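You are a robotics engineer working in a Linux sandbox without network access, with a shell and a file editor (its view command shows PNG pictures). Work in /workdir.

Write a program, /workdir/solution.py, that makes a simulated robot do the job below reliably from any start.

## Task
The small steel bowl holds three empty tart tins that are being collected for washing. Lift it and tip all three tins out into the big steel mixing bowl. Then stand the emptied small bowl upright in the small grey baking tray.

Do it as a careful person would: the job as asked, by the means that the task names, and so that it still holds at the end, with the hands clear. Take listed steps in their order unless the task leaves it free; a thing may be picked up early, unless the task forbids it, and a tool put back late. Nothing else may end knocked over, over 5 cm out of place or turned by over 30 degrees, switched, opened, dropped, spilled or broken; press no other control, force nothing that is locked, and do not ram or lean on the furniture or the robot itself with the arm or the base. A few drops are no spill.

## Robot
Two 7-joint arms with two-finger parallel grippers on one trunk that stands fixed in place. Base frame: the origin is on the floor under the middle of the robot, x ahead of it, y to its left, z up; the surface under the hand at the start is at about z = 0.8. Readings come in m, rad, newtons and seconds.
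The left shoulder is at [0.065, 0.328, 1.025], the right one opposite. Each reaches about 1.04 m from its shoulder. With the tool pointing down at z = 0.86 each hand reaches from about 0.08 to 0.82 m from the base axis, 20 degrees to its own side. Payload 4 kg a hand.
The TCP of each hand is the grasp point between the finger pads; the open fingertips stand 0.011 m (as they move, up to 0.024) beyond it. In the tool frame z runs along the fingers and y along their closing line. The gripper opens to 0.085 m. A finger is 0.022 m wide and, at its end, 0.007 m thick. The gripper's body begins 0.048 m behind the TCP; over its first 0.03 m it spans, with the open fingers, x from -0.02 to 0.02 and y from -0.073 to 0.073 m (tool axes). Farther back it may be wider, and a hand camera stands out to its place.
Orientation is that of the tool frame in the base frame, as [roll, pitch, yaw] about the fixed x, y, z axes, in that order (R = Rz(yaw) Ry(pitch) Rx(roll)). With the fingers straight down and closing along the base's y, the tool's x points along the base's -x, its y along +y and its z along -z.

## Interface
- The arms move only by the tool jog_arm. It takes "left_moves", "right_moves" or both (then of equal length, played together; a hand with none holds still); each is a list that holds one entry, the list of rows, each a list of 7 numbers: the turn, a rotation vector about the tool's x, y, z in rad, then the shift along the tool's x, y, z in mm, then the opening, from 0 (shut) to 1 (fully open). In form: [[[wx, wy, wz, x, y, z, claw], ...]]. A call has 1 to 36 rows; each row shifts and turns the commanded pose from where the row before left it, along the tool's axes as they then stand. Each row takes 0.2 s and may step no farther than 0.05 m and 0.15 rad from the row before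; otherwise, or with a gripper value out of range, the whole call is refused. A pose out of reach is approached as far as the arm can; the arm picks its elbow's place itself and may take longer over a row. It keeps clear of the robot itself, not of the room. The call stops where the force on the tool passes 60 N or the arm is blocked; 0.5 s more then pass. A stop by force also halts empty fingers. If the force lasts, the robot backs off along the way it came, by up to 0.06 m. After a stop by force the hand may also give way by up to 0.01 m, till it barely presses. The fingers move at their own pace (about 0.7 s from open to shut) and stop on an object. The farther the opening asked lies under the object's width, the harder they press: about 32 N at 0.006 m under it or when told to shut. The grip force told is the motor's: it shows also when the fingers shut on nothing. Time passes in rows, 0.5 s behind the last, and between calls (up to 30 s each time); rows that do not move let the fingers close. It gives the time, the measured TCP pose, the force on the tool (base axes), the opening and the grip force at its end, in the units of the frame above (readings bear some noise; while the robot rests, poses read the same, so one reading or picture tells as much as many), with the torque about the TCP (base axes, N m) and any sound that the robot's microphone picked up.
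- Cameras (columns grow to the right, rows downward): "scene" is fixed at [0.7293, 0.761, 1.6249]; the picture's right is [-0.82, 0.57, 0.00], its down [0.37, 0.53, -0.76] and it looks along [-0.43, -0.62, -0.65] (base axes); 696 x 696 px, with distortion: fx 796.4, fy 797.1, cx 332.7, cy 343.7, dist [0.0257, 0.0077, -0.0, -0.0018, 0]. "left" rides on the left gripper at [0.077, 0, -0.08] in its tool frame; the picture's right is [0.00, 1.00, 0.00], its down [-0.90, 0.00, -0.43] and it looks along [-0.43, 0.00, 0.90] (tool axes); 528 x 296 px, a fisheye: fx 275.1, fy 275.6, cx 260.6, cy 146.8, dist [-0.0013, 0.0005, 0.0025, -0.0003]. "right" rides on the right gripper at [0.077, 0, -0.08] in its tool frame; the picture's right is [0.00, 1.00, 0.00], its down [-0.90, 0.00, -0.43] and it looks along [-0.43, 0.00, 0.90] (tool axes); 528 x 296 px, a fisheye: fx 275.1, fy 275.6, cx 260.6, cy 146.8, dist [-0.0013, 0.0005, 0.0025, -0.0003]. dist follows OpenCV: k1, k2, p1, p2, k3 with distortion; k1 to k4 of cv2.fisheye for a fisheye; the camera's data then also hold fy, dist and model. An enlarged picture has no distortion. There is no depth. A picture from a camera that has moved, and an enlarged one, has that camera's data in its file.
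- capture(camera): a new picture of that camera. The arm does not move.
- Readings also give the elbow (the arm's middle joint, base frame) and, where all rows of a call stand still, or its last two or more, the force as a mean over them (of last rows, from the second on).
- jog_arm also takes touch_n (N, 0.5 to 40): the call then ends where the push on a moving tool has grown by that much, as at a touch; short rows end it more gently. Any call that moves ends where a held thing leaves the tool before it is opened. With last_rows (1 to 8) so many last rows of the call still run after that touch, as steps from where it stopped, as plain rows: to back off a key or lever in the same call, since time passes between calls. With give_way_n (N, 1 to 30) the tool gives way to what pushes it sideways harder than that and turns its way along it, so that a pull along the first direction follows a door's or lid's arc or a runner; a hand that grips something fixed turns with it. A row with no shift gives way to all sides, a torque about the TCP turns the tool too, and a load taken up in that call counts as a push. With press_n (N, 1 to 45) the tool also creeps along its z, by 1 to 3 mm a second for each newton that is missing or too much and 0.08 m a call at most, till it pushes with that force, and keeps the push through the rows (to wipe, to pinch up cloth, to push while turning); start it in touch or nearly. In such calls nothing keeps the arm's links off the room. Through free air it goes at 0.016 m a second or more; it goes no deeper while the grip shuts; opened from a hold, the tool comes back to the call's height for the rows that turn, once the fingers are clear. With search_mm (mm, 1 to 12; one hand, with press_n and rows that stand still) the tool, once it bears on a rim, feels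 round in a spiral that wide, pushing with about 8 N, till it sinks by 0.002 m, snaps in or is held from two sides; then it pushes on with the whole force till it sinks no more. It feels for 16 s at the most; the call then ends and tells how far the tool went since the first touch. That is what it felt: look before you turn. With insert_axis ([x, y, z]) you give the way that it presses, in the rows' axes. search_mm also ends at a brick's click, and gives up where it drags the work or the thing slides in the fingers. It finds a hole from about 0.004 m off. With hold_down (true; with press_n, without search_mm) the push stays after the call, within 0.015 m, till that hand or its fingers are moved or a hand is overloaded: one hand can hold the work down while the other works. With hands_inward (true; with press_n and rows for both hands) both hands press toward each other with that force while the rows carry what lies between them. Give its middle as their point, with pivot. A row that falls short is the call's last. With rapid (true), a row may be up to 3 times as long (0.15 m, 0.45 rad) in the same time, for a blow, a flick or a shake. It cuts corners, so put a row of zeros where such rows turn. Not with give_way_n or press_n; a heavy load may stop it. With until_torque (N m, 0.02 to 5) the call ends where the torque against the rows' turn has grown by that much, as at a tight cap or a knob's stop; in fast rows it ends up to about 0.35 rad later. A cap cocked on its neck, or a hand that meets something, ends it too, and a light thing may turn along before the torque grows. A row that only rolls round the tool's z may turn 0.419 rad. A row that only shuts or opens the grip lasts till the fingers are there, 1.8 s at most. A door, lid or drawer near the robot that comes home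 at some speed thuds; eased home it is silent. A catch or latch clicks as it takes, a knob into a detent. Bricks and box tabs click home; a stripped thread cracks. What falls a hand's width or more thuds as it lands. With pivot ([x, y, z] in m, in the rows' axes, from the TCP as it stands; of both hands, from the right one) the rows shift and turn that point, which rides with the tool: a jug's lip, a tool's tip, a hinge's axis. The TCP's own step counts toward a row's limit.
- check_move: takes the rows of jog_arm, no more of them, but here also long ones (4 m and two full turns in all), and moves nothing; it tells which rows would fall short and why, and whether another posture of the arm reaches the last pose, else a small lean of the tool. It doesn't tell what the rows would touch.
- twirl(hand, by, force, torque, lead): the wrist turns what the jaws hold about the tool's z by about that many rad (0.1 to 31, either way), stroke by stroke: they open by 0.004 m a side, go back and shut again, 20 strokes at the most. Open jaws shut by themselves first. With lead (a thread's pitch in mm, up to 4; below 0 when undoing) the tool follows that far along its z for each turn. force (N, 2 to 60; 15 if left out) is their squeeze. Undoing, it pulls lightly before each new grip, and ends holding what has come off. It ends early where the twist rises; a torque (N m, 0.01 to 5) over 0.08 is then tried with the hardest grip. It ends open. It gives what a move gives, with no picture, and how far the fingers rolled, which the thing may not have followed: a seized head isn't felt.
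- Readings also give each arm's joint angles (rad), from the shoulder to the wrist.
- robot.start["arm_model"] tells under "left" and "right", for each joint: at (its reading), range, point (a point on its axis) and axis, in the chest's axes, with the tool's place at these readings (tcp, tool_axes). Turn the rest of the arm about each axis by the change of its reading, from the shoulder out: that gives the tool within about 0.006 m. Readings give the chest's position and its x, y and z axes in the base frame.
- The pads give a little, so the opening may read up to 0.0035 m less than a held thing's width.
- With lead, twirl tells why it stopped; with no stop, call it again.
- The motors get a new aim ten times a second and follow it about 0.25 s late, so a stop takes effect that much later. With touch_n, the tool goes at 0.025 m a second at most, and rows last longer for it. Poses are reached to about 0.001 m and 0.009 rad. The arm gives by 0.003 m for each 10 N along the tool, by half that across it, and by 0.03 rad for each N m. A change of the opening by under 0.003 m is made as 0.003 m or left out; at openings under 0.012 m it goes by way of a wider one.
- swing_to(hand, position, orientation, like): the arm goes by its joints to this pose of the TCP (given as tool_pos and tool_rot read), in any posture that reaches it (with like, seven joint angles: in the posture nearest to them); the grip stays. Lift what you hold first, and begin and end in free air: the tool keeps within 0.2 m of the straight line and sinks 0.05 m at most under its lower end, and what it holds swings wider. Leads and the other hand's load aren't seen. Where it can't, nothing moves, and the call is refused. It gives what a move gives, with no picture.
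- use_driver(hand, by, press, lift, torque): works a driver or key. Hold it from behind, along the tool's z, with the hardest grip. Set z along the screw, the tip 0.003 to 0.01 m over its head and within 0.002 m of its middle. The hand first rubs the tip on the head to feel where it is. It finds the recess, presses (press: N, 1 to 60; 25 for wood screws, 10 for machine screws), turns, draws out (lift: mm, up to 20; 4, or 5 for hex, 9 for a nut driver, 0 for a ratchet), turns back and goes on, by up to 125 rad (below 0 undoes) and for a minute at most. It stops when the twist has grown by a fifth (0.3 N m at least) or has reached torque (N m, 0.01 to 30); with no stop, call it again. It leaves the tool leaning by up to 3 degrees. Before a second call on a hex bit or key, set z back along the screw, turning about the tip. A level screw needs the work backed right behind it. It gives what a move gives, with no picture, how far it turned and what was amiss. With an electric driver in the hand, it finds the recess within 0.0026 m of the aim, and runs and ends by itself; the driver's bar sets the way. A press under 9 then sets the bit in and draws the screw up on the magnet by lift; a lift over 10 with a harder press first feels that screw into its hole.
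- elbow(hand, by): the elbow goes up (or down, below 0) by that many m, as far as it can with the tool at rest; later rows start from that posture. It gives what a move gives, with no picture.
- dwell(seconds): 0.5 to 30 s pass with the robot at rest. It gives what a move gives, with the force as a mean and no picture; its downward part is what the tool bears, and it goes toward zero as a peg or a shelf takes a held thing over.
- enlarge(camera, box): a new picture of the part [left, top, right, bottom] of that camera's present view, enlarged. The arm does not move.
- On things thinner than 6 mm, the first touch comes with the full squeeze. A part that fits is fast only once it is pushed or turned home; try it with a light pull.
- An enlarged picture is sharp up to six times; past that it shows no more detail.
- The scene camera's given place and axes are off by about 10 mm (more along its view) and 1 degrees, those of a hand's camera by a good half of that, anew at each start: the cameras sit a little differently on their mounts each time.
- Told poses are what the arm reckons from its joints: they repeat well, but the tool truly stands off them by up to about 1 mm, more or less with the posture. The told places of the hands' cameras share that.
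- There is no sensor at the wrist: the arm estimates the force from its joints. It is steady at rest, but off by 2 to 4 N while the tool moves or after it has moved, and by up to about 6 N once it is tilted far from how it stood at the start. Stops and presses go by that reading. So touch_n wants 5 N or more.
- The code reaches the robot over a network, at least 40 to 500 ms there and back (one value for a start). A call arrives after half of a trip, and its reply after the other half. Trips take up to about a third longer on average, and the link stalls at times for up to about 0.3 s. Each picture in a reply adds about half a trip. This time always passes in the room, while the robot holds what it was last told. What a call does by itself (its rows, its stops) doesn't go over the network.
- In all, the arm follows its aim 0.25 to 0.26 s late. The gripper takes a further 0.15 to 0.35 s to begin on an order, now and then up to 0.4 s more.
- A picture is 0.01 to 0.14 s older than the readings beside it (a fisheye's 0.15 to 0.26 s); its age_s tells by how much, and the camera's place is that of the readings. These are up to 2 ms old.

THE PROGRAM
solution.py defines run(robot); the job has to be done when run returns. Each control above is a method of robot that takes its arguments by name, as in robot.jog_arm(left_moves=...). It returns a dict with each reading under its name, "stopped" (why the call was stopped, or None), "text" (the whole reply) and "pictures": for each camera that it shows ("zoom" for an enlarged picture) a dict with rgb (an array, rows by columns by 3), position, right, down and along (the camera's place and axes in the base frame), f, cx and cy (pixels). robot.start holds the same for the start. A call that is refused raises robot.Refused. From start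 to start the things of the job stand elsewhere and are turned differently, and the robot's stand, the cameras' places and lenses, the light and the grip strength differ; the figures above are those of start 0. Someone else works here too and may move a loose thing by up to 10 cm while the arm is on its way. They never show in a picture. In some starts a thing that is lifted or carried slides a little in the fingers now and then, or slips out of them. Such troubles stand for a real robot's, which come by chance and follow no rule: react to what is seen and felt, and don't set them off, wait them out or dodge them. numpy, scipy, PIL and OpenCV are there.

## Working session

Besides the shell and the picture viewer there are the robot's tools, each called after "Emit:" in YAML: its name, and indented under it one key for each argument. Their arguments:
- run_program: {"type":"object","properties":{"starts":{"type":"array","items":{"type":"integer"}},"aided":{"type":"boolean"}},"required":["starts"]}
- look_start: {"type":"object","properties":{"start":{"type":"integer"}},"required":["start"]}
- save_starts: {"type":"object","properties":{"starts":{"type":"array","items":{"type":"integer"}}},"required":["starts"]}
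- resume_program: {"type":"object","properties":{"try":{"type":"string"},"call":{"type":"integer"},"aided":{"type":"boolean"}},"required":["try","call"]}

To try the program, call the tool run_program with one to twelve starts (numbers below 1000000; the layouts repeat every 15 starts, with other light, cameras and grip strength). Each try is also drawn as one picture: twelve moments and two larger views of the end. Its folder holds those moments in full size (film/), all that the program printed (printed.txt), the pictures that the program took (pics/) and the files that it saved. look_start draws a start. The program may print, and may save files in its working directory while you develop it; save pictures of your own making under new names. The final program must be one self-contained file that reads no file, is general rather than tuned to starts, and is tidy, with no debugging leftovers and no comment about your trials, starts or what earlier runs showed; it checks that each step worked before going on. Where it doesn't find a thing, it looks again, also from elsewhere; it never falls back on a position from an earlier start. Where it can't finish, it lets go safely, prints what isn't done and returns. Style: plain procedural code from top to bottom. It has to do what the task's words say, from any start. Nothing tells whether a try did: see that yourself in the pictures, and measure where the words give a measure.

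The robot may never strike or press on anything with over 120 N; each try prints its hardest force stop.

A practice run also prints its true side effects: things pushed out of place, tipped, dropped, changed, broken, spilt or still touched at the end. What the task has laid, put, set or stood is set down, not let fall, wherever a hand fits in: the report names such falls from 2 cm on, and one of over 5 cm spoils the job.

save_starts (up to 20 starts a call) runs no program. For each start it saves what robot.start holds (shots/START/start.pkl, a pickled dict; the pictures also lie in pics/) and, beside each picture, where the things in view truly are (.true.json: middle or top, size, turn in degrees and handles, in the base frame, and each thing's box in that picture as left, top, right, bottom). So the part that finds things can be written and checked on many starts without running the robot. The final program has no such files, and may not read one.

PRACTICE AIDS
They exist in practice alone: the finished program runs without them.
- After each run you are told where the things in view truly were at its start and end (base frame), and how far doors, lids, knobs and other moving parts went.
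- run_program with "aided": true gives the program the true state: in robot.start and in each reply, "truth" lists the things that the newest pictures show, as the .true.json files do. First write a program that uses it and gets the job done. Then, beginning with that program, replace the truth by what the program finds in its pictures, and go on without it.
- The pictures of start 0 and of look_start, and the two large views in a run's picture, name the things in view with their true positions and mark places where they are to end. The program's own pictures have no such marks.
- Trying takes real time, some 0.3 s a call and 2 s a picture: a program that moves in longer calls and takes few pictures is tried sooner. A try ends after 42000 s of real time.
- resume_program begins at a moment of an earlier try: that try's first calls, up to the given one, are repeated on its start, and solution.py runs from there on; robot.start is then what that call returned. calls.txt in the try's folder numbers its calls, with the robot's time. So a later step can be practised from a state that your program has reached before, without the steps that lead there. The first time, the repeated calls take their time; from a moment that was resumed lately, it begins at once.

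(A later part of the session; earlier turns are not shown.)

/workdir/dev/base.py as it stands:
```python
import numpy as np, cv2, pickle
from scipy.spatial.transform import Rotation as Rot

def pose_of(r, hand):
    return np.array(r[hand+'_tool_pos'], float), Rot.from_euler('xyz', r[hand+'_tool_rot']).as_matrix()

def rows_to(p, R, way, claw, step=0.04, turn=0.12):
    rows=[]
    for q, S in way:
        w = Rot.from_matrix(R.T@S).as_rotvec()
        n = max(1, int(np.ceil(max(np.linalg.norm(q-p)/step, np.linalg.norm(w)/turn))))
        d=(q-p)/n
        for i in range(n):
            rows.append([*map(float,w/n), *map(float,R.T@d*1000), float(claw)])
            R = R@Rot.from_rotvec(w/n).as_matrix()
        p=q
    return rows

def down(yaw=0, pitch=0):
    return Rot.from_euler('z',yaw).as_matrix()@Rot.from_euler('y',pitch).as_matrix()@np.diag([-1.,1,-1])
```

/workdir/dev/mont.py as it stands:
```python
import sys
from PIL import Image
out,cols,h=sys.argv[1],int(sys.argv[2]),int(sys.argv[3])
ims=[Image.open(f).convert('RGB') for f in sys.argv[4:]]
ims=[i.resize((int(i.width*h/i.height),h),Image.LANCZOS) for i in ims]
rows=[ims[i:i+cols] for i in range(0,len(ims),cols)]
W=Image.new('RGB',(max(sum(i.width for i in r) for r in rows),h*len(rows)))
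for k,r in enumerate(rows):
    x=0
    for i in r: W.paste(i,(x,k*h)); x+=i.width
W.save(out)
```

View /workdir/dev/m.png

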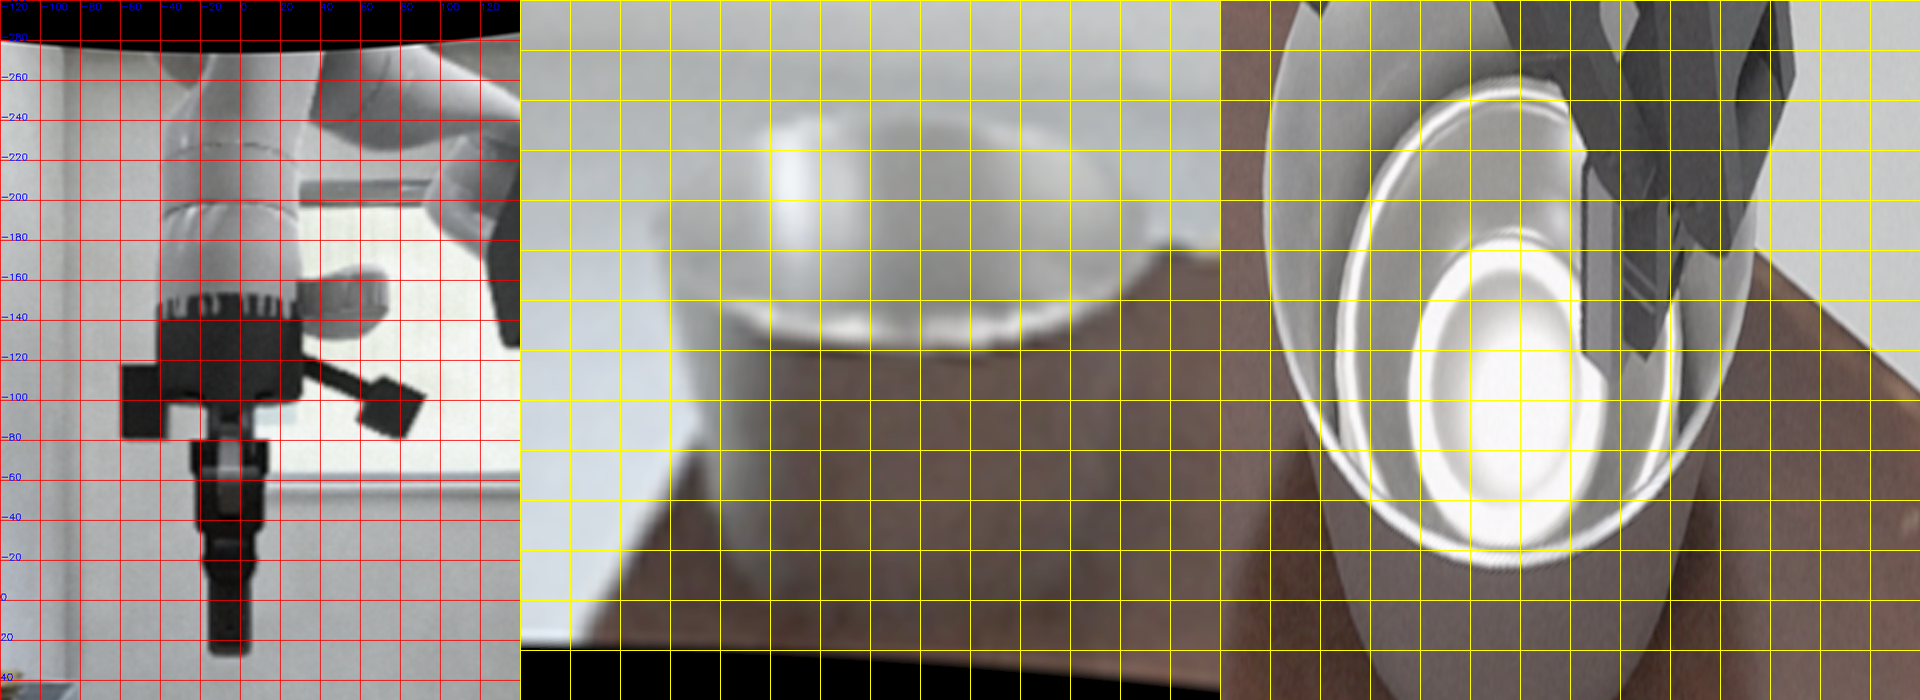

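```bash
cd /workdir; cat > dev/geo.py <<'E'
import numpy as np
from scipy.spatial.transform import Rotation as Rot
def box(x0,x1,y0,y1,z0,z1,s=0.008):
    g=np.stack(np.meshgrid(*[np.linspace(a,b,max(2,int((b-a)/s)+1)) for a,b in((x0,x1),(y0,y1),(z0,z1))]),-1).reshape(-1,3); return g
def cyl(r,z0,z1):
    a=np.linspace(0,2*np.pi,24,endpoint=False); z=np.arange(z0,z1+1e-6,0.01)
    return np.array([[r*np.cos(t),r*np.sin(t),k] for t in a for k in z])
HAND=np.vstack([box(-.011,.011,-.012,.012,-.015,.024),box(-.015,.015,-.035,.035,-.035,-.015),box(-.02,.02,-.06,.06,-.1,-.035),
   cyl(.04,-.15,-.1),cyl(.04,-.27,-.15),cyl(0.05,-.36,-.27),box(-.056,-.033,-.02,.02,-.12,-.08),box(.03,.099,-.016,.016,-.115,-.08),box(.03,.082,-.045,.045,-.17,-.13)])
a=np.linspace(0,2*np.pi,48,endpoint=False)
BOWL=np.array([[(0.05-0.0135*d/0.061)*np.cos(t),(0.05-0.0135*d/0.061)*np.sin(t),-d] for t in a for d in np.linspace(0,0.061,7)])
def grasp(beta,s,alpha=np.radians(12),h=0.016):
    n=np.array([np.cos(alpha),0,-np.sin(alpha)]);u=np.array([np.sin(alpha),0,np.cos(alpha)]);t=np.array([0,s,0.])
    back=u*np.cos(beta)+t*np.sin(beta); x=u*np.sin(beta)-t*np.cos(beta); z=-back; y=np.cross(z,x)
    # chord of the inner finger
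    front=0.011*np.cos(beta); rear=0.011*np.cos(beta)+(h+0.011*np.sin(beta))*np.tan(beta)
    mid=(rear-front)/2
    tip=np.array([0.0485,0,0])-u*h-t*mid
    return tip+0.024*back, np.stack([x,y,z],1)
def mixdist(P):
    r=np.hypot(P[:,0],P[:,1]); z=P[:,2]
    prof=np.array([[0.09,0.09],[0.084,0.088],[0.072,0.05],[0.055,0.018],[0.036,0.002],[0,0.002]])
    pts=np.vstack([np.linspace(prof[i],prof[i+1],12) for i in range(len(prof)-1)])
    d=np.hypot(r[:,None]-pts[:,0],z[:,None]-pts[:,1]).min(1)
    return np.minimum(d,z)
if __name__=='__main__':
  for beta in (35,45,55):
    p,R=grasp(np.radians(beta),1)
    H=HAND@R.T+p
    print('beta',beta,'tcp',p.round(4),'lowest hand',H[:,2].min().round(3))
    for phi in (105,120,135,150,165):
        out=[]
        for th in (60,90,105,120,135):
            Rb=(Rot.from_euler('y',np.radians(th))*Rot.from_euler('z',np.radians(phi))).as_matrix()
            lip=np.array([0.05*np.cos(np.radians(-phi)),0.05*np.sin(np.radians(-phi)),0])
            P=(np.vstack([H,BOWL])-lip)@Rb.T
            for z in np.arange(0.2,0.03,-0.002):
                if mixdist(P+[-0.015,0,z]).min()<0.015: break
            W=((p-0.31*R[:,2])-lip)@Rb.T
            out.append('%d: lip %.3f wrist+%.3f'%(th,z,W[2]))
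        print('  phi',phi,' | '.join(out))
E
python3 dev/geo.py
```

```text
beta 35 tcp [0.0493 0.006  0.0036] lowest hand -0.024
  phi 105 60: lip 0.118 wrist+0.346 | 90: lip 0.086 wrist+0.254 | 105: lip 0.064 wrist+0.180 | 120: lip 0.078 wrist+0.094 | 135: lip 0.104 wrist+0.001
  phi 120 60: lip 0.118 wrist+0.351 | 90: lip 0.086 wrist+0.260 | 105: lip 0.064 wrist+0.186 | 120: lip 0.078 wrist+0.099 | 135: lip 0.106 wrist+0.006
  phi 135 60: lip 0.118 wrist+0.344 | 90: lip 0.086 wrist+0.252 | 105: lip 0.064 wrist+0.178 | 120: lip 0.082 wrist+0.092 | 135: lip 0.108 wrist+0.000
  phi 150 60: lip 0.118 wrist+0.325 | 90: lip 0.086 wrist+0.230 | 105: lip 0.064 wrist+0.157 | 120: lip 0.086 wrist+0.073 | 135: lip 0.114 wrist+-0.015
  phi 165 60: lip 0.118 wrist+0.296 | 90: lip 0.086 wrist+0.196 | 105: lip 0.064 wrist+0.124 | 120: lip 0.092 wrist+0.044 | 135: lip 0.118 wrist+-0.039
beta 45 tcp [0.0487 0.0051 0.0009] lowest hand -0.026
  phi 105 60: lip 0.118 wrist+0.360 | 90: lip 0.086 wrist+0.291 | 105: lip 0.064 wrist+0.225 | 120: lip 0.066 wrist+0.144 | 135: lip 0.094 wrist+0.054
  phi 120 60: lip 0.118 wrist+0.360 | 90: lip 0.086 wrist+0.291 | 105: lip 0.064 wrist+0.226 | 120: lip 0.068 wrist+0.145 | 135: lip 0.096 wrist+0.054
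  phi 135 60: lip 0.118 wrist+0.346 | 90: lip 0.086 wrist+0.275 | 105: lip 0.064 wrist+0.210 | 120: lip 0.072 wrist+0.131 | 135: lip 0.100 wrist+0.042
  phi 150 60: lip 0.118 wrist+0.319 | 90: lip 0.086 wrist+0.244 | 105: lip 0.064 wrist+0.180 | 120: lip 0.078 wrist+0.103 | 135: lip 0.106 wrist+0.020
  phi 165 60: lip 0.118 wrist+0.280 | 90: lip 0.086 wrist+0.199 | 105: lip 0.064 wrist+0.137 | 120: lip 0.086 wrist+0.065 | 135: lip 0.112 wrist+-0.011
beta 55 tcp [ 0.048   0.0018 -0.0022] lowest hand -0.027
  phi 105 60: lip 0.118 wrist+0.362 | 90: lip 0.086 wrist+0.319 | 105: lip 0.064 wrist+0.264 | 120: lip 0.056 wrist+0.190 | 135: lip 0.084 wrist+0.104
  phi 120 60: lip 0.118 wrist+0.358 | 90: lip 0.086 wrist+0.314 | 105: lip 0.064 wrist+0.259 | 120: lip 0.060 wrist+0.186 | 135: lip 0.086 wrist+0.101
  phi 135 60: lip 0.118 wrist+0.338 | 90: lip 0.086 wrist+0.291 | 105: lip 0.064 wrist+0.237 | 120: lip 0.064 wrist+0.166 | 135: lip 0.090 wrist+0.084
  phi 150 60: lip 0.118 wrist+0.304 | 90: lip 0.086 wrist+0.251 | 105: lip 0.064 wrist+0.198 | 120: lip 0.072 wrist+0.132 | 135: lip 0.098 wrist+0.056
  phi 165 60: lip 0.118 wrist+0.258 | 90: lip 0.086 wrist+0.198 | 105: lip 0.064 wrist+0.147 | 120: lip 0.082 wrist+0.086 | 135: lip 0.106 wrist+0.019
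```

```bash
cd /workdir; cat > dev/kin.py <<'E'
import sys; sys.path.insert(0,'dev')
import numpy as np, pickle, json
from scipy.spatial.transform import Rotation as Rot
from geo import grasp
M=pickle.load(open('shots/0/start.pkl','rb'))['arm_model']['left']
AT=np.array(M['at']); RG=np.array(M['range']); PT=np.array(M['point'])+[0,0,1.0247]; AX=np.array(M['axis']); AX/=np.linalg.norm(AX,axis=1)[:,None]
TCP=np.array(M['tcp'])+[0,0,1.0247]; TR=np.array(M['tool_axes']).T
def rod(a,t):
    K=np.array([[0,-a[2],a[1]],[a[2],0,-a[0]],[-a[1],a[0],0]]); return np.eye(3)+np.sin(t)*K+(1-np.cos(t))*K@K
def fk(q):
    R=np.eye(3);t=np.zeros(3);ps=[];ax=[]
    for i in range(7):
        ps.append(R@PT[i]+t);ax.append(R@AX[i])
        Q=rod(AX[i],q[i]-AT[i]); t=t+R@(PT[i]-Q@PT[i]); R=R@Q
    return R@TCP+t,R@TR,np.array(ps),np.array(ax)
def ik(q,p,R,n=30,null=0.05):
    q=q.copy()
    for it in range(n):
        c,C,ps,ax=fk(q)
        e=np.r_[p-c,0.3*Rot.from_matrix(R@C.T).as_rotvec()]
        J=np.vstack([np.cross(ax,c-ps).T,0.3*ax.T])
        Ji=J.T@np.linalg.inv(J@J.T+1e-4*np.eye(6))
        m=np.minimum(q-RG[:,0],RG[:,1]-q); g=-np.sign(q-RG.mean(1))*np.exp(-m/0.3)
        dq=Ji@e+(np.eye(7)-Ji@J)@g*(null if it<n-3 else 0)
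        q=np.clip(q+dq*min(1,0.3/(np.abs(dq).max()+1e-9)),RG[:,0],RG[:,1])
    c,C,ps,ax=fk(q)
    return q,np.linalg.norm(np.r_[p-c,0.3*Rot.from_matrix(R@C.T).as_rotvec()]),ps
def Z(a): return Rot.from_euler('z',a).as_matrix()
def layout(s):
    th={}
    for c in ['scene','left','right']:
        for t in json.load(open(f'shots/{s}/pics/000_{c}.true.json'))['things']: th[t['name']]=np.array(t.get('centre',t.get('top')))
    return th['small steel bowl'],th['steel mixing bowl'],th['small baking tray']
def follow(q,poses):
    worst=9;err=0;jw=-1
    for p,R in poses:
        q,e,ps=ik(q,p,R,8,0.3); err=max(err,e)
        m=np.minimum(q-RG[:,0],RG[:,1]-q)
        if m.min()<worst: worst=m.min(); jw=m.argmin()+1
    return q,err,worst,jw
def heading_rot(R,psi): return Z(psi-np.arctan2(R[1,2],R[0,2]))
def to(q,p,R,psi0,psi1,p0):
    return [(p0+(p-p0)*k,Z((psi0-psi1)*(1-k))@R) for k in np.linspace(0,1,12)]
if __name__=='__main__':
  np.set_printoptions(precision=2,suppress=True,linewidth=200)
  for s in (1,-1):
    gp,gR=grasp(np.radians(45),s)
    for name,pos in [('small',(0.2,0.41)),('small',(0.265,0.26)),('small',(0.42,0.3)),('small',(0.358,0.47)),('tray',(0.3,-0.36)),('tray',(0.43,-0.3)),('tray',(0.36,-0.22))]:
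        out=[]
        for psi in range(-150,181,30):
            B=heading_rot(gR,np.radians(psi)); p=np.array([*pos,0.861])+B@gp; R=B@gR
            best=-1
            for k in range(3):
                q0=AT.copy(); q0[6]+=-np.radians(psi) if k==0 else 0; q0[6]=(q0[6]+np.pi)%(2*np.pi)-np.pi
                if k==2: q0=np.array([0,-.5,0,1.5,0,1.2,0.])+[1,0,0,0,0,0,0]
                q,e,ps=ik(q0,p,R,40,0.3)
                if e<0.003: best=max(best,np.minimum(q-RG[:,0],RG[:,1]-q)[[1,3,5]].min())
            out.append('%d:%.2f'%(psi,best))
        if s==1: print(name,pos,' '.join(out))
    for pos in [(0.39,-0.04),(0.276,0.143),(0.356,0.27),(0.29,0.06),(0.38,0.08)]:
        out=[]
        for d in range(-90,151,30):
            phi=-s*np.radians(125); poses=[]
            lip=np.array([0.05*np.cos(phi),0.05*np.sin(phi),0])
            for th in np.radians(np.arange(0,131,10)):
                B=Z(np.radians(d))@Rot.from_euler('y',th).as_matrix()@Z(-phi)
                L=np.array([*pos,np.interp(th,[0,1.05,1.57,2.3],[0.98,0.93,0.9,0.9])])
                poses.append((L+B@(gp-lip),B@gR))
            best=(-1,0)
            for q7 in (-2,0,2):
                q0=AT.copy(); q0[6]=q7
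                q,e,_=ik(q0,*poses[0],40,0.3)
                q,e,w,j=follow(q,poses)
                if e<0.004 and w>best[0]: best=(w,j)
            out.append('%d:%.2f(j%d)'%(d,*best))
        print('pour s',s,pos,' '.join(out))
E
time python3 dev/kin.py
```

```text
small (0.2, 0.41) -150:0.50 -120:0.49 -90:0.39 -60:0.22 -30:0.03 0:-1.00 30:-1.00 60:-1.00 90:-1.00 120:0.06 150:0.27 180:0.42
small (0.265, 0.26) -150:0.61 -120:0.43 -90:0.18 -60:-1.00 -30:-1.00 0:-1.00 30:-1.00 60:0.09 90:0.37 120:-1.00 150:0.38 180:0.53
small (0.42, 0.3) -150:0.37 -120:0.69 -90:0.69 -60:0.31 -30:-1.00 0:-1.00 30:-1.00 60:0.20 90:0.59 120:0.14 150:0.13 180:0.19
small (0.358, 0.47) -150:0.30 -120:0.46 -90:0.76 -60:0.59 -30:0.23 0:-1.00 30:-1.00 60:-1.00 90:0.13 120:0.34 150:0.28 180:0.25
tray (0.3, -0.36) -150:-1.00 -120:0.89 -90:1.01 -60:0.81 -30:1.02 0:0.94 30:-1.00 60:-1.00 90:-1.00 120:-1.00 150:-1.00 180:-1.00
tray (0.43, -0.3) -150:-1.00 -120:0.65 -90:1.15 -60:0.86 -30:0.91 0:1.04 30:0.29 60:-1.00 90:-1.00 120:-1.00 150:-1.00 180:-1.00
tray (0.36, -0.22) -150:-1.00 -120:0.74 -90:0.73 -60:0.49 -30:0.56 0:0.92 30:0.71 60:-1.00 90:-1.00 120:-1.00 150:-1.00 180:-1.00
pour s 1 (0.39, -0.04) -90:-1.00(j0) -60:-1.00(j0) -30:-1.00(j0) 0:-1.00(j0) 30:-1.00(j0) 60:-1.00(j0) 90:-1.00(j0) 120:-1.00(j0) 150:-1.00(j0)
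pour s 1 (0.276, 0.143) -90:0.03(j4) -60:-1.00(j0) -30:-1.00(j0) 0:-1.00(j0) 30:-1.00(j0) 60:0.21(j6) 90:0.09(j6) 120:-1.00(j0) 150:-1.00(j0)
pour s 1 (0.356, 0.27) -90:0.37(j4) -60:0.03(j4) -30:-1.00(j0) 0:-1.00(j0) 30:-1.00(j0) 60:-1.00(j0) 90:0.22(j6) 120:-1.00(j0) 150:-1.00(j0)
pour s 1 (0.29, 0.06) -90:-1.00(j0) -60:-1.00(j0) -30:-1.00(j0) 0:-1.00(j0) 30:0.04(j6) 60:0.20(j6) 90:-1.00(j0) 120:-1.00(j0) 150:-1.00(j0)
pour s 1 (0.38, 0.08) -90:-1.00(j0) -60:-1.00(j0) -30:-1.00(j0) 0:-1.00(j0) 30:-1.00(j0) 60:0.22(j6) 90:-1.00(j0) 120:-1.00(j0) 150:-1.00(j0)
pour s -1 (0.39, -0.04) -90:-1.00(j0) -60:-1.00(j0) -30:-1.00(j0) 0:-1.00(j0) 30:0.42(j6) 60:0.57(j6) 90:-1.00(j0) 120:-1.00(j0) 150:-1.00(j0)
pour s -1 (0.276, 0.143) -90:-1.00(j0) -60:-1.00(j0) -30:-1.00(j0) 0:-1.00(j0) 30:0.33(j4) 60:0.24(j4) 90:-1.00(j0) 120:-1.00(j0) 150:-1.00(j0)
pour s -1 (0.356, 0.27) -90:-1.00(j0) -60:-1.00(j0) -30:-1.00(j0) 0:-1.00(j0) 30:0.00(j4) 60:0.32(j4) 90:0.26(j4) 120:-1.00(j0) 150:-1.00(j0)
pour s -1 (0.29, 0.06) -90:-1.00(j0) -60:-1.00(j0) -30:-1.00(j0) 0:0.15(j4) 30:0.53(j4) 60:0.30(j4) 90:-1.00(j0) 120:-1.00(j0) 150:-1.00(j0)
pour s -1 (0.38, 0.08) -90:-1.00(j0) -60:-1.00(j0) -30:-1.00(j0) 0:-1.00(j0) 30:0.37(j6) 60:0.56(j6) 90:0.11(j4) 120:-1.00(j0) 150:-1.00(j0)
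real	0m13.858s
user	0m13.983s
sys	0m0.052s
```

```bash
cd /workdir; cat > dev/t2.py <<'E'
import sys; sys.path.insert(0,'dev')
from kin import *
np.set_printoptions(precision=2,suppress=True,linewidth=200)
print(fk(np.zeros(7)))
gp,gR=grasp(np.radians(45),-1)
for pos in [(0.2,0.41),(0.265,0.26),(0.42,0.3),(0.358,0.47),(0.15,0.45)]:
    print(pos)
    for psi in (60,90,120,150,180,-150,-120,-90):
        B=heading_rot(gR,np.radians(psi)); p=np.array([*pos,0.861])+B@gp; R=B@gR
        res=[]
        for q3 in (0.,1.2,-1.2):
          for q7 in (-2,2):
            q0=np.array([q3*1.4+0.2,-0.6,q3,2,0,1.3,q7]) if q3 else np.array([0.2,0.3,0,2,0,1.3,q7])
            if q3<0: q0=np.array([-1.4,0.6,1.2,2,0,1.3,q7]); 
            q,e,ps=ik(q0,p,R,60,0.3)
            if e<0.003: res.append((np.minimum(q-RG[:,0],RG[:,1]-q).min().round(2),q,ps[3]))
        res.sort(key=lambda r:-r[0])
        print('  ',psi,*res[:1], *[r for r in res if res and np.sign(r[1][6])!=np.sign(res[0][1][6])][:1])
E
time python3 dev/t2.py | sed 's/np.float64//g; s/array//g'
```

```text
(([0.06, 0.33, 2.07]), ([[-1., -0., -0.],
       [ 0., -1., -0.],
       [-0., -0.,  1.]]), ([[0.06, 0.33, 0.9 ],
       [0.06, 0.34, 1.02],
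       [0.06, 0.34, 1.24],
       [0.06, 0.34, 1.45],
       [0.06, 0.33, 1.65],
       [0.06, 0.33, 1.76],
       [0.06, 0.33, 1.93]]), ([[ 0.,  0., -1.],
       [ 0.,  1.,  0.],
       [-0., -0.,  1.],
       [ 0.,  1.,  0.],
       [-0., -0.,  1.],
       [ 0.,  1.,  0.],
       [-0., -0.,  1.]]))
(0.2, 0.41)
   60
   90 ((0.05), ([-0.12,  1.1 , -1.35,  2.48,  0.94,  1.72,  2.82]), ([0.43, 0.38, 1.22])) ((0.05), ([-1.6 , -1.3 , -1.48,  2.48, -0.7 ,  0.82, -0.63]), ([ 0.06, -0.08,  1.13]))
   120 ((0.23), ([ 0.78,  0.64,  0.62,  2.3 ,  0.32,  0.88, -2.24]), ([0.25, 0.16, 1.36])) ((0.21), ([ 2.61, -1.15,  1.79,  2.31,  0.92,  1.8 ,  2.84]), ([0.39, 0.51, 1.2 ]))
   150 ((0.4), ([ 0.47,  0.71,  0.68,  2.13,  0.1 ,  1.06, -2.18]), ([0.31, 0.21, 1.34])) ((0.25), ([ 2.32, -1.15,  1.83,  2.14,  0.84,  1.79,  2.8 ]), ([0.33, 0.6 , 1.2 ]))
   180 ((0.49), ([ 0.2 ,  0.78,  0.77,  2.04, -0.09,  1.22, -2.18]), ([0.35, 0.28, 1.32])) ((0.31), ([-1.05,  1.14, -1.26,  1.99,  0.72,  1.73,  2.71]), ([0.24, 0.66, 1.2 ]))
   -150 ((0.5), ([-0.08,  0.81,  0.85,  2.03, -0.26,  1.33, -2.23]), ([0.37, 0.36, 1.31])) ((0.42), ([-1.36,  1.14, -1.25,  1.98,  0.61,  1.63,  2.57]), ([0.13, 0.7 , 1.21]))
   -120 ((0.48), ([-1.7 ,  1.12, -1.25,  2.06,  0.52,  1.45,  2.41]), ([0.  , 0.7 , 1.21])) ((0.43), ([-0.35,  0.81,  0.91,  2.1 , -0.4 ,  1.38, -2.29]), ([0.35, 0.44, 1.31]))
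   -90 ((0.32), ([-2.05,  1.06, -1.23,  2.21,  0.42,  1.2 ,  2.29]), ([-0.12,  0.65,  1.24])) ((0.27), ([-0.62,  0.79,  0.97,  2.26, -0.53,  1.36, -2.33]), ([0.3 , 0.51, 1.32]))
(0.265, 0.26)
   60 ((0.3), ([-1.15, -1.4 , -1.47,  2.23, -0.72,  1.02, -0.71]), ([-0.12, -0.05,  1.09])) ((0.01), ([ 0.37,  1.15, -1.33,  2.23,  1.05,  1.89,  3.04]), ([0.42, 0.2 , 1.2 ]))
   90 ((0.54), ([-1.5 , -1.3 , -1.63,  1.99, -0.53,  1.23, -1.17]), ([ 0.02, -0.07,  1.13])) ((0.06), ([ 0.15,  1.17, -1.28,  1.99,  0.95,  1.9 ,  2.99]), ([0.44, 0.28, 1.2 ]))
   120 ((0.65), ([ 1.01,  0.78,  0.61,  1.88,  0.04,  1.26, -2.22]), ([0.23, 0.08, 1.32])) ((0.17), ([-0.07,  1.17, -1.24,  1.84,  0.82,  1.86,  2.88]), ([0.44, 0.37, 1.19]))
   150 ((0.64), ([ 0.78,  0.84,  0.72,  1.83, -0.18,  1.41, -2.27]), ([0.29, 0.11, 1.3 ])) ((0.28), ([-0.33,  1.16, -1.21,  1.78,  0.67,  1.76,  2.72]), ([0.42, 0.46, 1.2 ]))
   180 ((0.56), ([ 0.57,  0.85,  0.81,  1.88, -0.36,  1.48, -2.36]), ([0.33, 0.16, 1.3 ])) ((0.44), ([-0.62,  1.15, -1.22,  1.84,  0.54,  1.6 ,  2.51]), ([0.37, 0.56, 1.2 ]))
   -150 ((0.54), ([-0.95,  1.11, -1.22,  1.99,  0.44,  1.35,  2.32]), ([0.27, 0.64, 1.22])) ((0.49), ([ 0.36,  0.83,  0.89,  2.04, -0.53,  1.48, -2.43]), ([0.36, 0.23, 1.31]))
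   -120 ((0.3), ([-1.27,  1.02, -1.19,  2.23,  0.32,  1.01,  2.2 ]), ([0.16, 0.67, 1.25])) ((0.25), ([ 0.15,  0.78,  0.96,  2.28, -0.69,  1.42, -2.47]), ([0.36, 0.29, 1.32]))
   -90 ((0.0), ([-1.58,  0.92, -1.17,  2.53,  0.2 ,  0.59,  2.11]), ([0.05, 0.66, 1.28]))
(0.42, 0.3)
   60 ((0.49), ([-1.63, -1.27, -1.64,  2.04, -0.73,  0.74, -0.58]), ([ 0.07, -0.07,  1.14]))
   90 ((0.85), ([-1.92, -1.24, -1.78,  1.68, -0.42,  1.13, -1.19]), ([ 0.18, -0.05,  1.16]))
   120 ((0.61), ([ 0.67,  0.94,  0.53,  1.42,  0.15,  1.44, -2.08]), ([0.33, 0.12, 1.27]))
   150 ((0.36), ([ 0.47,  1.03,  0.6 ,  1.25, -0.09,  1.68, -2.24]), ([0.39, 0.17, 1.24]))
   180 ((0.25), ([ 0.26,  1.03,  0.61,  1.26, -0.3 ,  1.79, -2.48]), ([0.41, 0.24, 1.24])) ((0.11), ([-0.47,  1.24, -1.07,  1.22,  0.62,  1.94,  2.84]), ([0.41, 0.52, 1.17]))
   -150 ((0.36), ([-0.74,  1.2 , -1.09,  1.4 ,  0.43,  1.69,  2.52]), ([0.34, 0.6 , 1.18])) ((0.27), ([ 0.15,  0.99,  0.72,  1.44, -0.55,  1.78, -2.65]), ([0.41, 0.29, 1.25]))
   -120 ((0.75), ([-1.02,  1.09, -1.07,  1.7 ,  0.25,  1.29,  2.29]), ([0.25, 0.65, 1.22])) ((0.3), ([ 0.09,  0.93,  0.87,  1.75, -0.8 ,  1.71, -2.75]), ([0.4 , 0.31, 1.27]))
   -90 ((0.46), ([-1.24,  0.94, -1.01,  2.07,  0.01,  0.79,  2.21]), ([0.16, 0.65, 1.28])) ((0.24), ([ 0.07,  0.85,  1.  ,  2.12, -1.03,  1.62, -2.81]), ([0.38, 0.31, 1.3 ]))
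(0.358, 0.47)
   60 ((0.02), ([-2.08, -0.79, -2.03,  2.51, -0.72, -0.11, -0.25]), ([0.19, 0.06, 1.32]))
   90 ((0.41), ([-2.12, -1.07, -1.83,  2.13, -0.38,  0.58, -0.93]), ([0.24, 0.  , 1.22]))
   120 ((0.71), ([ 0.42,  0.78,  0.5 ,  1.82,  0.4 ,  1.07, -2.05]), ([0.34, 0.22, 1.32]))
   150 ((0.68), ([ 0.28,  0.94,  0.71,  1.56,  0.04,  1.36, -1.99]), ([0.39, 0.24, 1.27]))
   180 ((0.44), ([ 0.01,  0.99,  0.66,  1.4 , -0.12,  1.6 , -2.2 ]), ([0.41, 0.33, 1.25])) ((0.02), ([-0.84,  1.24, -1.16,  1.36,  0.84,  2.01,  3.03]), ([0.32, 0.63, 1.17]))
   -150 ((0.33), ([-0.21,  0.99,  0.67,  1.41, -0.31,  1.71, -2.42]), ([0.4 , 0.41, 1.25])) ((0.17), ([-1.05,  1.21, -1.11,  1.36,  0.61,  1.88,  2.78]), ([0.25, 0.67, 1.18]))
   -120 ((0.41), ([-1.33,  1.18, -1.12,  1.53,  0.44,  1.63,  2.49]), ([0.14, 0.71, 1.19])) ((0.33), ([-0.35,  0.95,  0.76,  1.57, -0.53,  1.71, -2.59]), ([0.38, 0.46, 1.27]))
   -90 ((0.73), ([-1.61,  1.07, -1.09,  1.8 ,  0.26,  1.25,  2.3 ]), ([0.04, 0.7 , 1.23])) ((0.37), ([-0.43,  0.9 ,  0.89,  1.85, -0.76,  1.66, -2.68]), ([0.36, 0.48, 1.28]))
(0.15, 0.45)
   60
   90
   120 ((0.09), ([-0.57,  1.1 , -1.34,  2.44,  0.91,  1.72,  2.8 ]), ([0.37, 0.54, 1.22])) ((0.04), ([ 0.75,  0.61,  0.69,  2.49,  0.44,  0.7 , -2.27]), ([0.24, 0.17, 1.37]))
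   150 ((0.25), ([ 0.37,  0.67,  0.69,  2.28,  0.22,  0.9 , -2.18]), ([0.31, 0.24, 1.35])) ((0.24), ([ 2.16, -1.13,  1.81,  2.29,  0.89,  1.77,  2.82]), ([0.28, 0.64, 1.21]))
   180 ((0.39), ([ 0.06,  0.74,  0.76,  2.14,  0.02,  1.08, -2.14]), ([0.35, 0.32, 1.33])) ((0.28), ([-1.23,  1.14, -1.28,  2.09,  0.79,  1.75,  2.77]), ([0.18, 0.69, 1.21]))
   -150 ((0.47), ([-0.23,  0.8 ,  0.84,  2.06, -0.15,  1.23, -2.15]), ([0.35, 0.41, 1.32])) ((0.35), ([-1.53,  1.14, -1.26,  2.02,  0.69,  1.69,  2.66]), ([0.06, 0.71, 1.21]))
   -120 ((0.47), ([-1.86,  1.13, -1.25,  2.03,  0.59,  1.57,  2.52]), ([-0.06,  0.69,  1.21])) ((0.46), ([-0.52,  0.82,  0.9 ,  2.07, -0.3 ,  1.33, -2.2 ]), ([0.33, 0.49, 1.31]))
   -90 ((0.42), ([-2.2 ,  1.09, -1.24,  2.12,  0.49,  1.38,  2.39]), ([-0.17,  0.62,  1.22])) ((0.37), ([-0.81,  0.81,  0.95,  2.17, -0.43,  1.36, -2.26]), ([0.27, 0.56, 1.31]))
real	0m3.211s
user	0m3.309s
sys	0m0.044s
```

```bash
cd /workdir; cat dev/base.py > solution.py; cat >> solution.py <<'E'
def Z(a): return Rot.from_euler('z',a).as_matrix()
def Y(a): return Rot.from_euler('y',a).as_matrix()
rad=np.radians
def grasp(beta,s,alpha=np.radians(12),h=0.016):
    u=np.array([np.sin(alpha),0,np.cos(alpha)]);t=np.array([0,s,0.])
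    back=u*np.cos(beta)+t*np.sin(beta); x=u*np.sin(beta)-t*np.cos(beta); z=-back; y=np.cross(z,x)
    mid=(h+0.011*np.sin(beta))*np.tan(beta)/2
    tip=np.array([0.0485,0,0])-u*h-t*mid
    return tip+0.024*back, np.stack([x,y,z],1)
CAM=np.array([0.077,0,-0.08])
def view(eye,target,heading):
    a=np.array(target,float)-eye; a/=np.linalg.norm(a)
    up=np.array([np.cos(heading),np.sin(heading),0]); up-=a*(up@a); up/=np.linalg.norm(up)
    x=0.902*up-0.431*a; z=0.431*up+0.902*a
    x/=np.linalg.norm(x); z-=x*(x@z); z/=np.linalg.norm(z)
    R=np.stack([x,np.cross(z,x),z],1)
    return eye-R@CAM,R
def run(robot):
    np.set_printoptions(precision=3,suppress=True,linewidth=200)
    r=robot.start
    T={}
    log=[]
    def note(rep):
        for t in rep.get('truth',[]): T[t['name']]=t
    note(r)
    def show(tag,hand='left'):
        print(tag,'t',r['t'],'stop',r['stopped'],'q',r[hand+'_joint angles'],'elb',r[hand+'_elbow'],'w',r[hand+'_gripper_width'],r[hand+'_gripper_force'],'F',r[hand+'_wrist_force'])
        for l in r['text'].split('\n'):
            if not l.startswith(('left_','right_','chest','t:','left joints','right joints')): print('    >>',l[:300])
    def go(tag,hand,way,claw,step=0.04,turn=0.12,hold=0,**k):
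        nonlocal r
        p,R=pose_of(r,hand)
        rows=rows_to(p,R,way,claw,step,turn)+[[0,0,0,0,0,0,claw]]*hold
        for i in range(0,len(rows),36):
            r=robot.jog_arm(**{hand+'_moves':[rows[i:i+36]]},**k)
        show(tag,hand)
        if way:
            e=np.linalg.norm(pose_of(r,hand)[0]-way[-1][0]); a=np.linalg.norm(Rot.from_matrix(pose_of(r,hand)[1].T@way[-1][1]).as_rotvec())
            if e>0.003 or a>0.02: print('    MISS',e,a)
    def swing(tag,hand,p,R,like):
        nonlocal r
        r=robot.swing_to(hand=hand,position=list(map(float,p)),orientation=list(map(float,Rot.from_matrix(R).as_euler('xyz'))),like=like)
        show(tag,hand)
    def pic(c):
        q=robot.capture(camera=c); note(q); log.append((q['pictures'][c],r,q['truth']))
        print('   pic',c,[(t['name'][:9],t['centre'],t['tilt']) for t in q['truth'] if 'bowl' in t['name'] or 'tin' in t['name']])
    def at(n): return np.array(T[n].get('centre',T[n].get('top')))
    b,m,tr=at('small steel bowl'),at('steel mixing bowl'),at('small baking tray')
    try:
        swing('watch','right',*view(np.array([0.42,m[1]-0.38,1.22]),m+[0,-0.08,0],rad(0)),[0,0,0,1.5,0,1.2,0])
        pic('right')
        gp,gR=grasp(rad(45),-1)
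        az=np.arctan2(b[1]-0.33,b[0]-0.06)
        psi=rad(125)+az*0.7
        B=Z(psi-np.arctan2(gR[1,2],gR[0,2])); R=B@gR
        c=np.array([b[0],b[1],0.861]); p=c+B@gp
        swing('pre','left',p-0.08*R[:,2]+[0,0,0.15],R,[0.6,0.6,0.5,1.9,0.1,1.2,-2.1])
        pic('left')
        b=at('small steel bowl');c=np.array([b[0],b[1],0.861]); p=c+B@gp
        go('look','left',[(p-0.08*R[:,2],R)],0.5)
        pic('left')
        b=at('small steel bowl');c=np.array([b[0],b[1],0.861]); p=c+B@gp
        go('in','left',[(p-0.08*R[:,2],R),(p,R)],0.5,step=0.015)
        pic('left')
        go('shut','left',[],0,hold=5)
        pic('left')
        go('lift','left',[(p+[0,0,0.115],R)],0,step=0.02)
        pic('left'); pic('right')
        m=at('steel mixing bowl')
        phi=rad(125); lip=0.05*np.array([np.cos(phi),np.sin(phi),0])
        d0=psi-np.arctan2(gR[1,2],gR[0,2])+phi; d=rad(55)
        def pour(th,d,L):
            B=Z(d)@Y(th)@Z(-phi)
            return L+B@(gp-lip),B@gR
        L0=c+[0,0,0.115]+B@lip
        def Lp(th): return np.array([m[0]-0.015*np.cos(d),m[1]-0.015*np.sin(d),0.8+np.interp(th,rad([30,60,90,105,120,130]),[0.15,0.125,0.095,0.082,0.085,0.095])])
        way=[pour(rad(30)*max(0,2*k-1),d0+(d-d0)*k,L0+(Lp(rad(30))-L0)*k) for k in np.linspace(0,1,7)[1:]]
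        go('carry','left',way,0,step=0.03)
        pic('left'); pic('right')
        m=at('steel mixing bowl')
        for a,z in ((40,80),(90,105),(115,125)):
            go('tilt %d'%z,'left',[pour(th,d,Lp(th)) for th in rad(np.arange(a,z+1,5))],0,hold=2)
            pic('left'); pic('right')
        go('back','left',[pour(th,d,Lp(th)) for th in rad(np.arange(120,29,-10))],0)
        pic('left'); pic('right')
        tr=at('small baking tray')
        go('away','right',[view(np.array([0.42,tr[1]-0.33,1.2]),tr+[0,0.05,0],rad(0))],1)
        d1=rad(-40)+phi-np.arctan2(gR[1,2],gR[0,2])
        L1=np.array([tr[0],tr[1],0.96])+Z(d1-phi)@lip; L0=Lp(rad(30))
        way=[pour(rad(30)*max(0,1-2*k),d+(d1-d)*k,L0+(L1-L0)*k) for k in np.linspace(0,1,7)[1:]]
        go('to tray','left',way,0,step=0.03)
        pic('left'); pic('right')
        tr=at('small baking tray')
        L1=np.array([tr[0],tr[1],0.885])+Z(d1-phi)@lip
        go('lower','left',[pour(0,d1,L1)],0,step=0.02)
        go('touch','left',[pour(0,d1,L1-[0,0,0.028])],0,step=0.004,touch_n=6)
        print(pose_of(r,'left')[0]-pour(0,d1,L1-[0,0,0.024])[0])
        pic('left')
        go('open','left',[],0.5,hold=4)
        p,R=pose_of(r,'left')
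        go('out','left',[(p-0.08*R[:,2],R),(p-0.08*R[:,2]+[0,0,0.1],R)],0.5)
        pic('left'); pic('right')
    finally:
        pickle.dump(log,open('log.pkl','wb'))
E
```

```text
(no output)
```

Emit:
run_program:
  starts: [0]
  aided: true

```text
start 0: the program ran to its end; ended at 73 s after 39 calls; force stops 0; side effects: none; picture: runs/003_start0/film.png
truly, at the start (base frame, m): small steel bowl middle [0.3, 0.489, 0.83], turned 52.0 degrees; steel mixing bowl middle [0.38, 0.082, 0.845], turned 81.0 degrees; bright tart tin middle [0.3, 0.489, 0.819], turned 53.0 degrees; small baking tray top [0.422, -0.26, 0.803], turned 92.0 degrees; tart shell middle [0.661, 0.058, 0.901], turned -30.0 degrees; tart shell middle [0.684, -0.012, 0.901], turned 157.0 degrees; tart shell middle [0.606, -0.102, 0.841], turned 29.0 degrees; tart shell middle [0.625, 0.023, 0.841], turned 146.0 degrees; tart shell middle [0.732, 0.043, 0.901], turned -90.0 degrees; custard jug middle [0.596, 0.224, 0.86], turned -98.0 degrees; tart shell middle [0.71, 0.112, 0.901], turned -52.0 degrees; tart shell middle [0.631, -0.171, 0.841], turned 59.0 degrees; tart shell middle [0.754, -0.028, 0.901], turned -175.0 degrees; tart shell middle [0.671, 0.08, 0.841], turned 97.0 degrees; tart shell middle [0.675, -0.226, 0.871], turned -26.0 degrees; grey rag middle [0.638, 0.4, 0.813], its own corners [[0.67, 0.388, 0.801], [0.66, 0.469, 0.816], [0.624, 0.488, 0.817], [0.582, 0.324, 0.801]], 35% lying open
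truly, at the end (base frame, m): small steel bowl middle [0.427, -0.268, 0.834], turned -144.0 degrees; steel mixing bowl middle [0.38, 0.082, 0.845], turned 81.0 degrees; bright tart tin middle [0.381, 0.085, 0.824], turned -41.0 degrees; browned tart tin middle [0.365, 0.037, 0.839], turned -45.0 degrees; bright tart tin middle [0.379, 0.085, 0.811], turned 36.0 degrees; small baking tray top [0.422, -0.26, 0.803], turned 92.0 degrees; small baking tray middle [0.422, -0.26, 0.808], turned 92.0 degrees; tart shell middle [0.639, -0.162, 0.871], turned -165.0 degrees; tart shell middle [0.631, -0.171, 0.841], turned 59.0 degrees; tart shell middle [0.606, -0.102, 0.841], turned 29.0 degrees; tart shell middle [0.675, -0.226, 0.871], turned -26.0 degrees; pastry brush middle [0.608, -0.522, 0.806], turned 96.0 degrees; tart shell middle [0.625, 0.023, 0.841], turned 146.0 degrees; tart shell middle [0.684, -0.012, 0.901], turned 157.0 degrees; oil cup middle [0.706, -0.587, 0.835], turned 92.0 degrees; tart shell middle [0.749, -0.225, 0.871], turned 83.0 degrees
] w 0.0067 31.3 F [0.2, 1.3, -0.2]
   pic left [('small ste', [0.34, 0.02, 0.948], 30), ('steel mix', [0.38, 0.082, 0.845], 0), ('bright ta', [0.381, 0.085, 0.824], 0), ('browned t', [0.365, 0.037, 0.839], 130), ('bright ta', [0.379, 0.085, 0.811], 180)]
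   pic right [('small ste', [0.34, 0.02, 0.948], 30), ('steel mix', [0.38, 0.082, 0.845], 0), ('bright ta', [0.381, 0.085, 0.824], 0), ('browned t', [0.365, 0.037, 0.839], 130), ('bright ta', [0.379, 0.085, 0.811], 180)]
away t 57.2 stop None q [-0.422, 0.414, 0.998, 1.616, -0.923, 1.977, 1.244] elb [0.215, -0.4089, 1.4081] w 0.0851 0.1 F [0.3, -0.1, 1.0]
to tray t 61.0 stop None q [1.431, 0.628, 0.26, 1.609, 0.885, 0.33, -1.045] elb [0.1001, 0.084, 1.364] w 0.0061 30.7 F [-1.2, 1.1, 0.9]
   pic left [('small ste', [0.426, -0.266, 0.927], 5), ('steel mix', [0.38, 0.082, 0.845], 0), ('bright ta', [0.381, 0.085, 0.824], 0), ('bright ta', [0.379, 0.085, 0.811], 180)]
   pic right [('small ste', [0.426, -0.267, 0.926], 5), ('steel mix', [0.38, 0.082, 0.845], 0), ('bright ta', [0.379, 0.085, 0.811], 180)]
lower t 63.4 stop None q [1.588, 0.792, 0.532, 1.681, 0.949, 0.086, -1.257] elb [0.0608, 0.0278, 1.3179] w 0.0061 29.9 F [-0.3, 0.8, 0.1]
touch t 67.5 stop stopped in row 7 (left hand): the force on the tool changed by as much as was asked; the commanded pose now lies on the row's line, as far along as the tool got q [1.251, 0.773, -0.019, 1.669, 1.627, 0.41, -1.747] elb [0.1578, 0.0529, 1.3259] w 0.0061 30.7 F [0.5, 0.1, 0.6]
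    >> stopped in row 7 (left hand): the force on the tool changed by as much as was asked; the commanded pose now lies on the row's line, as far along as the tool got
    MISS 0.013651136980673816 0.002008517458038474
[-0.   -0.    0.01]
   pic left [('small ste', [0.427, -0.266, 0.837], 5), ('steel mix', [0.38, 0.082, 0.845], 0), ('bright ta', [0.379, 0.085, 0.811], 180)]
open t 69.9 stop None q [1.25, 0.771, -0.019, 1.67, 1.632, 0.408, -1.751] elb [0.158, 0.053, 1.3271] w 0.0429 0.1 F [-0.2, -0.3, 2.1]
out t 71.7 stop None q [1.178, 0.454, -0.222, 1.672, 1.103, 0.62, -1.164] elb [0.1349, 0.163, 1.404] w 0.0429 0.2 F [0.4, 0.6, 2.1]
   pic left [('small ste', [0.427, -0.268, 0.834], 0), ('steel mix', [0.38, 0.082, 0.845], 0), ('bright ta', [0.381, 0.085, 0.824], 0), ('bright ta', [0.379, 0.085, 0.811], 180)]
   pic right [('small ste', [0.427, -0.268, 0.834], 0), ('steel mix', [0.38, 0.082, 0.845], 0), ('bright ta', [0.381, 0.085, 0.824], 0), ('bright ta', [0.379, 0.085, 0.811], 180)]
```

```bash
cd /workdir; head -34 runs/003_start0/printed.txt | grep -v 'pic right' | cut -c1-230; python3 dev/mont.py dev/m.png 4 280 runs/003_start0/pics/0[0-3][1-9]_*t.png runs/003_start0/pics/0[1-4]0_*t.png; ls runs/003_start0/pics/*.png | xargs -n1 basename | tr '\n' ' '; python3 dev/mont.py dev/m.png 4 270 $(ls runs/003_start0/pics/*.png | grep -v 000_)
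```

```text
watch t 7.2 stop None q [0.386, -0.269, 0.585, 2.012, -0.618, 1.15, 0.276] elb [-0.0382, -0.3771, 1.4309] w 0.0851 0.0 F [-1.0, 2.0, -0.8]
pre t 20.9 stop None q [0.44, 0.686, 0.974, 1.372, 0.143, 1.765, -1.765] elb [0.308, 0.222, 1.3469] w 0.0851 0.2 F [2.7, -2.5, -2.0]
   pic left [('small ste', [0.3, 0.489, 0.83], 0), ('steel mix', [0.38, 0.082, 0.845], 0), ('bright ta', [0.3, 0.489, 0.819], 0)]
look t 23.0 stop None q [0.412, 0.88, 0.888, 1.578, 0.002, 1.44, -1.866] elb [0.363, 0.206, 1.2888] w 0.0424 0.0 F [1.8, -2.3, -1.3]
   pic left [('small ste', [0.3, 0.489, 0.83], 0), ('steel mix', [0.38, 0.082, 0.845], 0), ('bright ta', [0.3, 0.489, 0.811], 0), ('browned t', [0.3, 0.489, 0.815], 0), ('bright ta', [0.3, 0.489, 0.819], 0), ('tin of do', [0.742, 
in t 25.7 stop None q [0.377, 0.92, 0.878, 1.78, -0.01, 1.187, -1.859] elb [0.377, 0.2129, 1.2758] w 0.0424 0.0 F [1.7, -2.5, -1.8]
   pic left [('small ste', [0.3, 0.489, 0.83], 0), ('steel mix', [0.38, 0.082, 0.845], 0), ('bright ta', [0.3, 0.489, 0.811], 0), ('browned t', [0.3, 0.489, 0.815], 0), ('bright ta', [0.3, 0.489, 0.819], 0), ('tin of do', [0.738, 
shut t 28.5 stop None q [0.379, 0.918, 0.878, 1.78, -0.009, 1.187, -1.861] elb [0.3763, 0.212, 1.2759] w 0.0067 31.5 F [1.4, -2.5, -1.5]
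   pic left [('small ste', [0.3, 0.491, 0.83], 0), ('steel mix', [0.38, 0.082, 0.845], 0), ('bright ta', [0.301, 0.491, 0.811], 0), ('browned t', [0.301, 0.491, 0.815], 0), ('bright ta', [0.301, 0.492, 0.819], 0), ('tin of do', [0
lift t 31.0 stop None q [0.431, 0.73, 0.981, 1.679, 0.113, 1.438, -1.801] elb [0.3219, 0.219, 1.335] w 0.0067 31.0 F [1.9, -1.1, -2.6]
   pic left [('small ste', [0.3, 0.492, 0.945], 0), ('steel mix', [0.38, 0.082, 0.845], 0), ('bright ta', [0.3, 0.492, 0.925], 0), ('browned t', [0.3, 0.492, 0.929], 1), ('bright ta', [0.3, 0.492, 0.934], 1)]
carry t 37.5 stop None q [1.403, 0.286, 0.433, 1.792, 0.258, 0.913, -1.487] elb [0.086, 0.212, 1.4279] w 0.0067 31.0 F [-0.1, 2.1, -1.4]
   pic left [('small ste', [0.339, 0.02, 0.95], 30), ('steel mix', [0.38, 0.082, 0.845], 0), ('bright ta', [0.334, 0.012, 0.933], 30), ('bright ta', [0.337, 0.015, 0.94], 30)]
tilt 80 t 41.6 stop None q [0.515, 0.319, 0.319, 1.944, -0.925, 1.07, -0.145] elb [0.18, 0.2691, 1.4239] w 0.0067 31.3 F [-0.6, -2.5, 0.7]
   pic left [('small ste', [0.351, 0.036, 0.949], 80), ('steel mix', [0.38, 0.082, 0.845], 0), ('bright ta', [0.365, 0.053, 0.922], 6), ('browned t', [0.365, 0.037, 0.839], 130), ('bright ta', [0.379, 0.085, 0.811], 180)]
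tilt 105 t 44.7 stop None q [0.187, 0.651, 0.276, 1.901, -1.15, 1.471, 0.208] elb [0.313, 0.288, 1.3578] w 0.0067 31.8 F [0.5, -2.7, -0.2]
   pic left [('small ste', [0.364, 0.054, 0.938], 105), ('steel mix', [0.38, 0.082, 0.845], 0), ('bright ta', [0.381, 0.085, 0.824], 0), ('browned t', [0.365, 0.037, 0.839], 130), ('bright ta', [0.379, 0.085, 0.811], 180)]
tilt 125 t 47.6 stop None q [0.014, 0.906, 0.185, 1.791, -1.185, 1.733, 0.267] elb [0.392, 0.331, 1.2842] w 0.0067 31.9 F [1.8, -4.3, 0.3]
   pic left [('small ste', [0.375, 0.071, 0.948], 125), ('steel mix', [0.38, 0.082, 0.845], 0), ('bright ta', [0.381, 0.085, 0.824], 0), ('browned t', [0.365, 0.037, 0.839], 130), ('bright ta', [0.379, 0.085, 0.811], 180)]
back t 53.1 stop None q [1.398, 0.295, 0.424, 1.787, 0.262, 0.918, -1.492] elb [0.0869, 0.2082, 1.427] w 0.0067 31.3 F [0.2, 1.3, -0.2]
   pic left [('small ste', [0.34, 0.02, 0.948], 30), ('steel mix', [0.38, 0.082, 0.845], 0), ('bright ta', [0.381, 0.085, 0.824], 0), ('browned t', [0.365, 0.037, 0.839], 130), ('bright ta', [0.379, 0.085, 0.811], 180)]
away t 57.2 stop None q [-0.422, 0.414, 0.998, 1.616, -0.923, 1.977, 1.244] elb [0.215, -0.4089, 1.4081] w 0.0851 0.1 F [0.3, -0.1, 1.0]
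to tray t 61.0 stop None q [1.431, 0.628, 0.26, 1.609, 0.885, 0.33, -1.045] elb [0.1001, 0.084, 1.364] w 0.0061 30.7 F [-1.2, 1.1, 0.9]
   pic left [('small ste', [0.426, -0.266, 0.927], 5), ('steel mix', [0.38, 0.082, 0.845], 0), ('bright ta', [0.381, 0.085, 0.824], 0), ('bright ta', [0.379, 0.085, 0.811], 180)]
lower t 63.4 stop None q [1.588, 0.792, 0.532, 1.681, 0.949, 0.086, -1.257] elb [0.0608, 0.0278, 1.3179] w 0.0061 29.9 F [-0.3, 0.8, 0.1]
touch t 67.5 stop stopped in row 7 (left hand): the force on the tool changed by as much as was asked; the commanded pose now lies on the row's line, as far along as the tool got q [1.251, 0.773, -0.019, 1.669, 1.627, 0.41, -1.747
000_left.png 000_right.png 000_scene.png 003_right.png 006_left.png 008_left.png 010_left.png 013_left.png 015_left.png 017_right.png 020_left.png 021_right.png 023_left.png 024_right.png 027_left.png 028_right.png 030_left.png 031_right.png 034_left.png 035_right.png 039_left.png 040_right.png 044_left.png 047_left.png 048_right.png 
```

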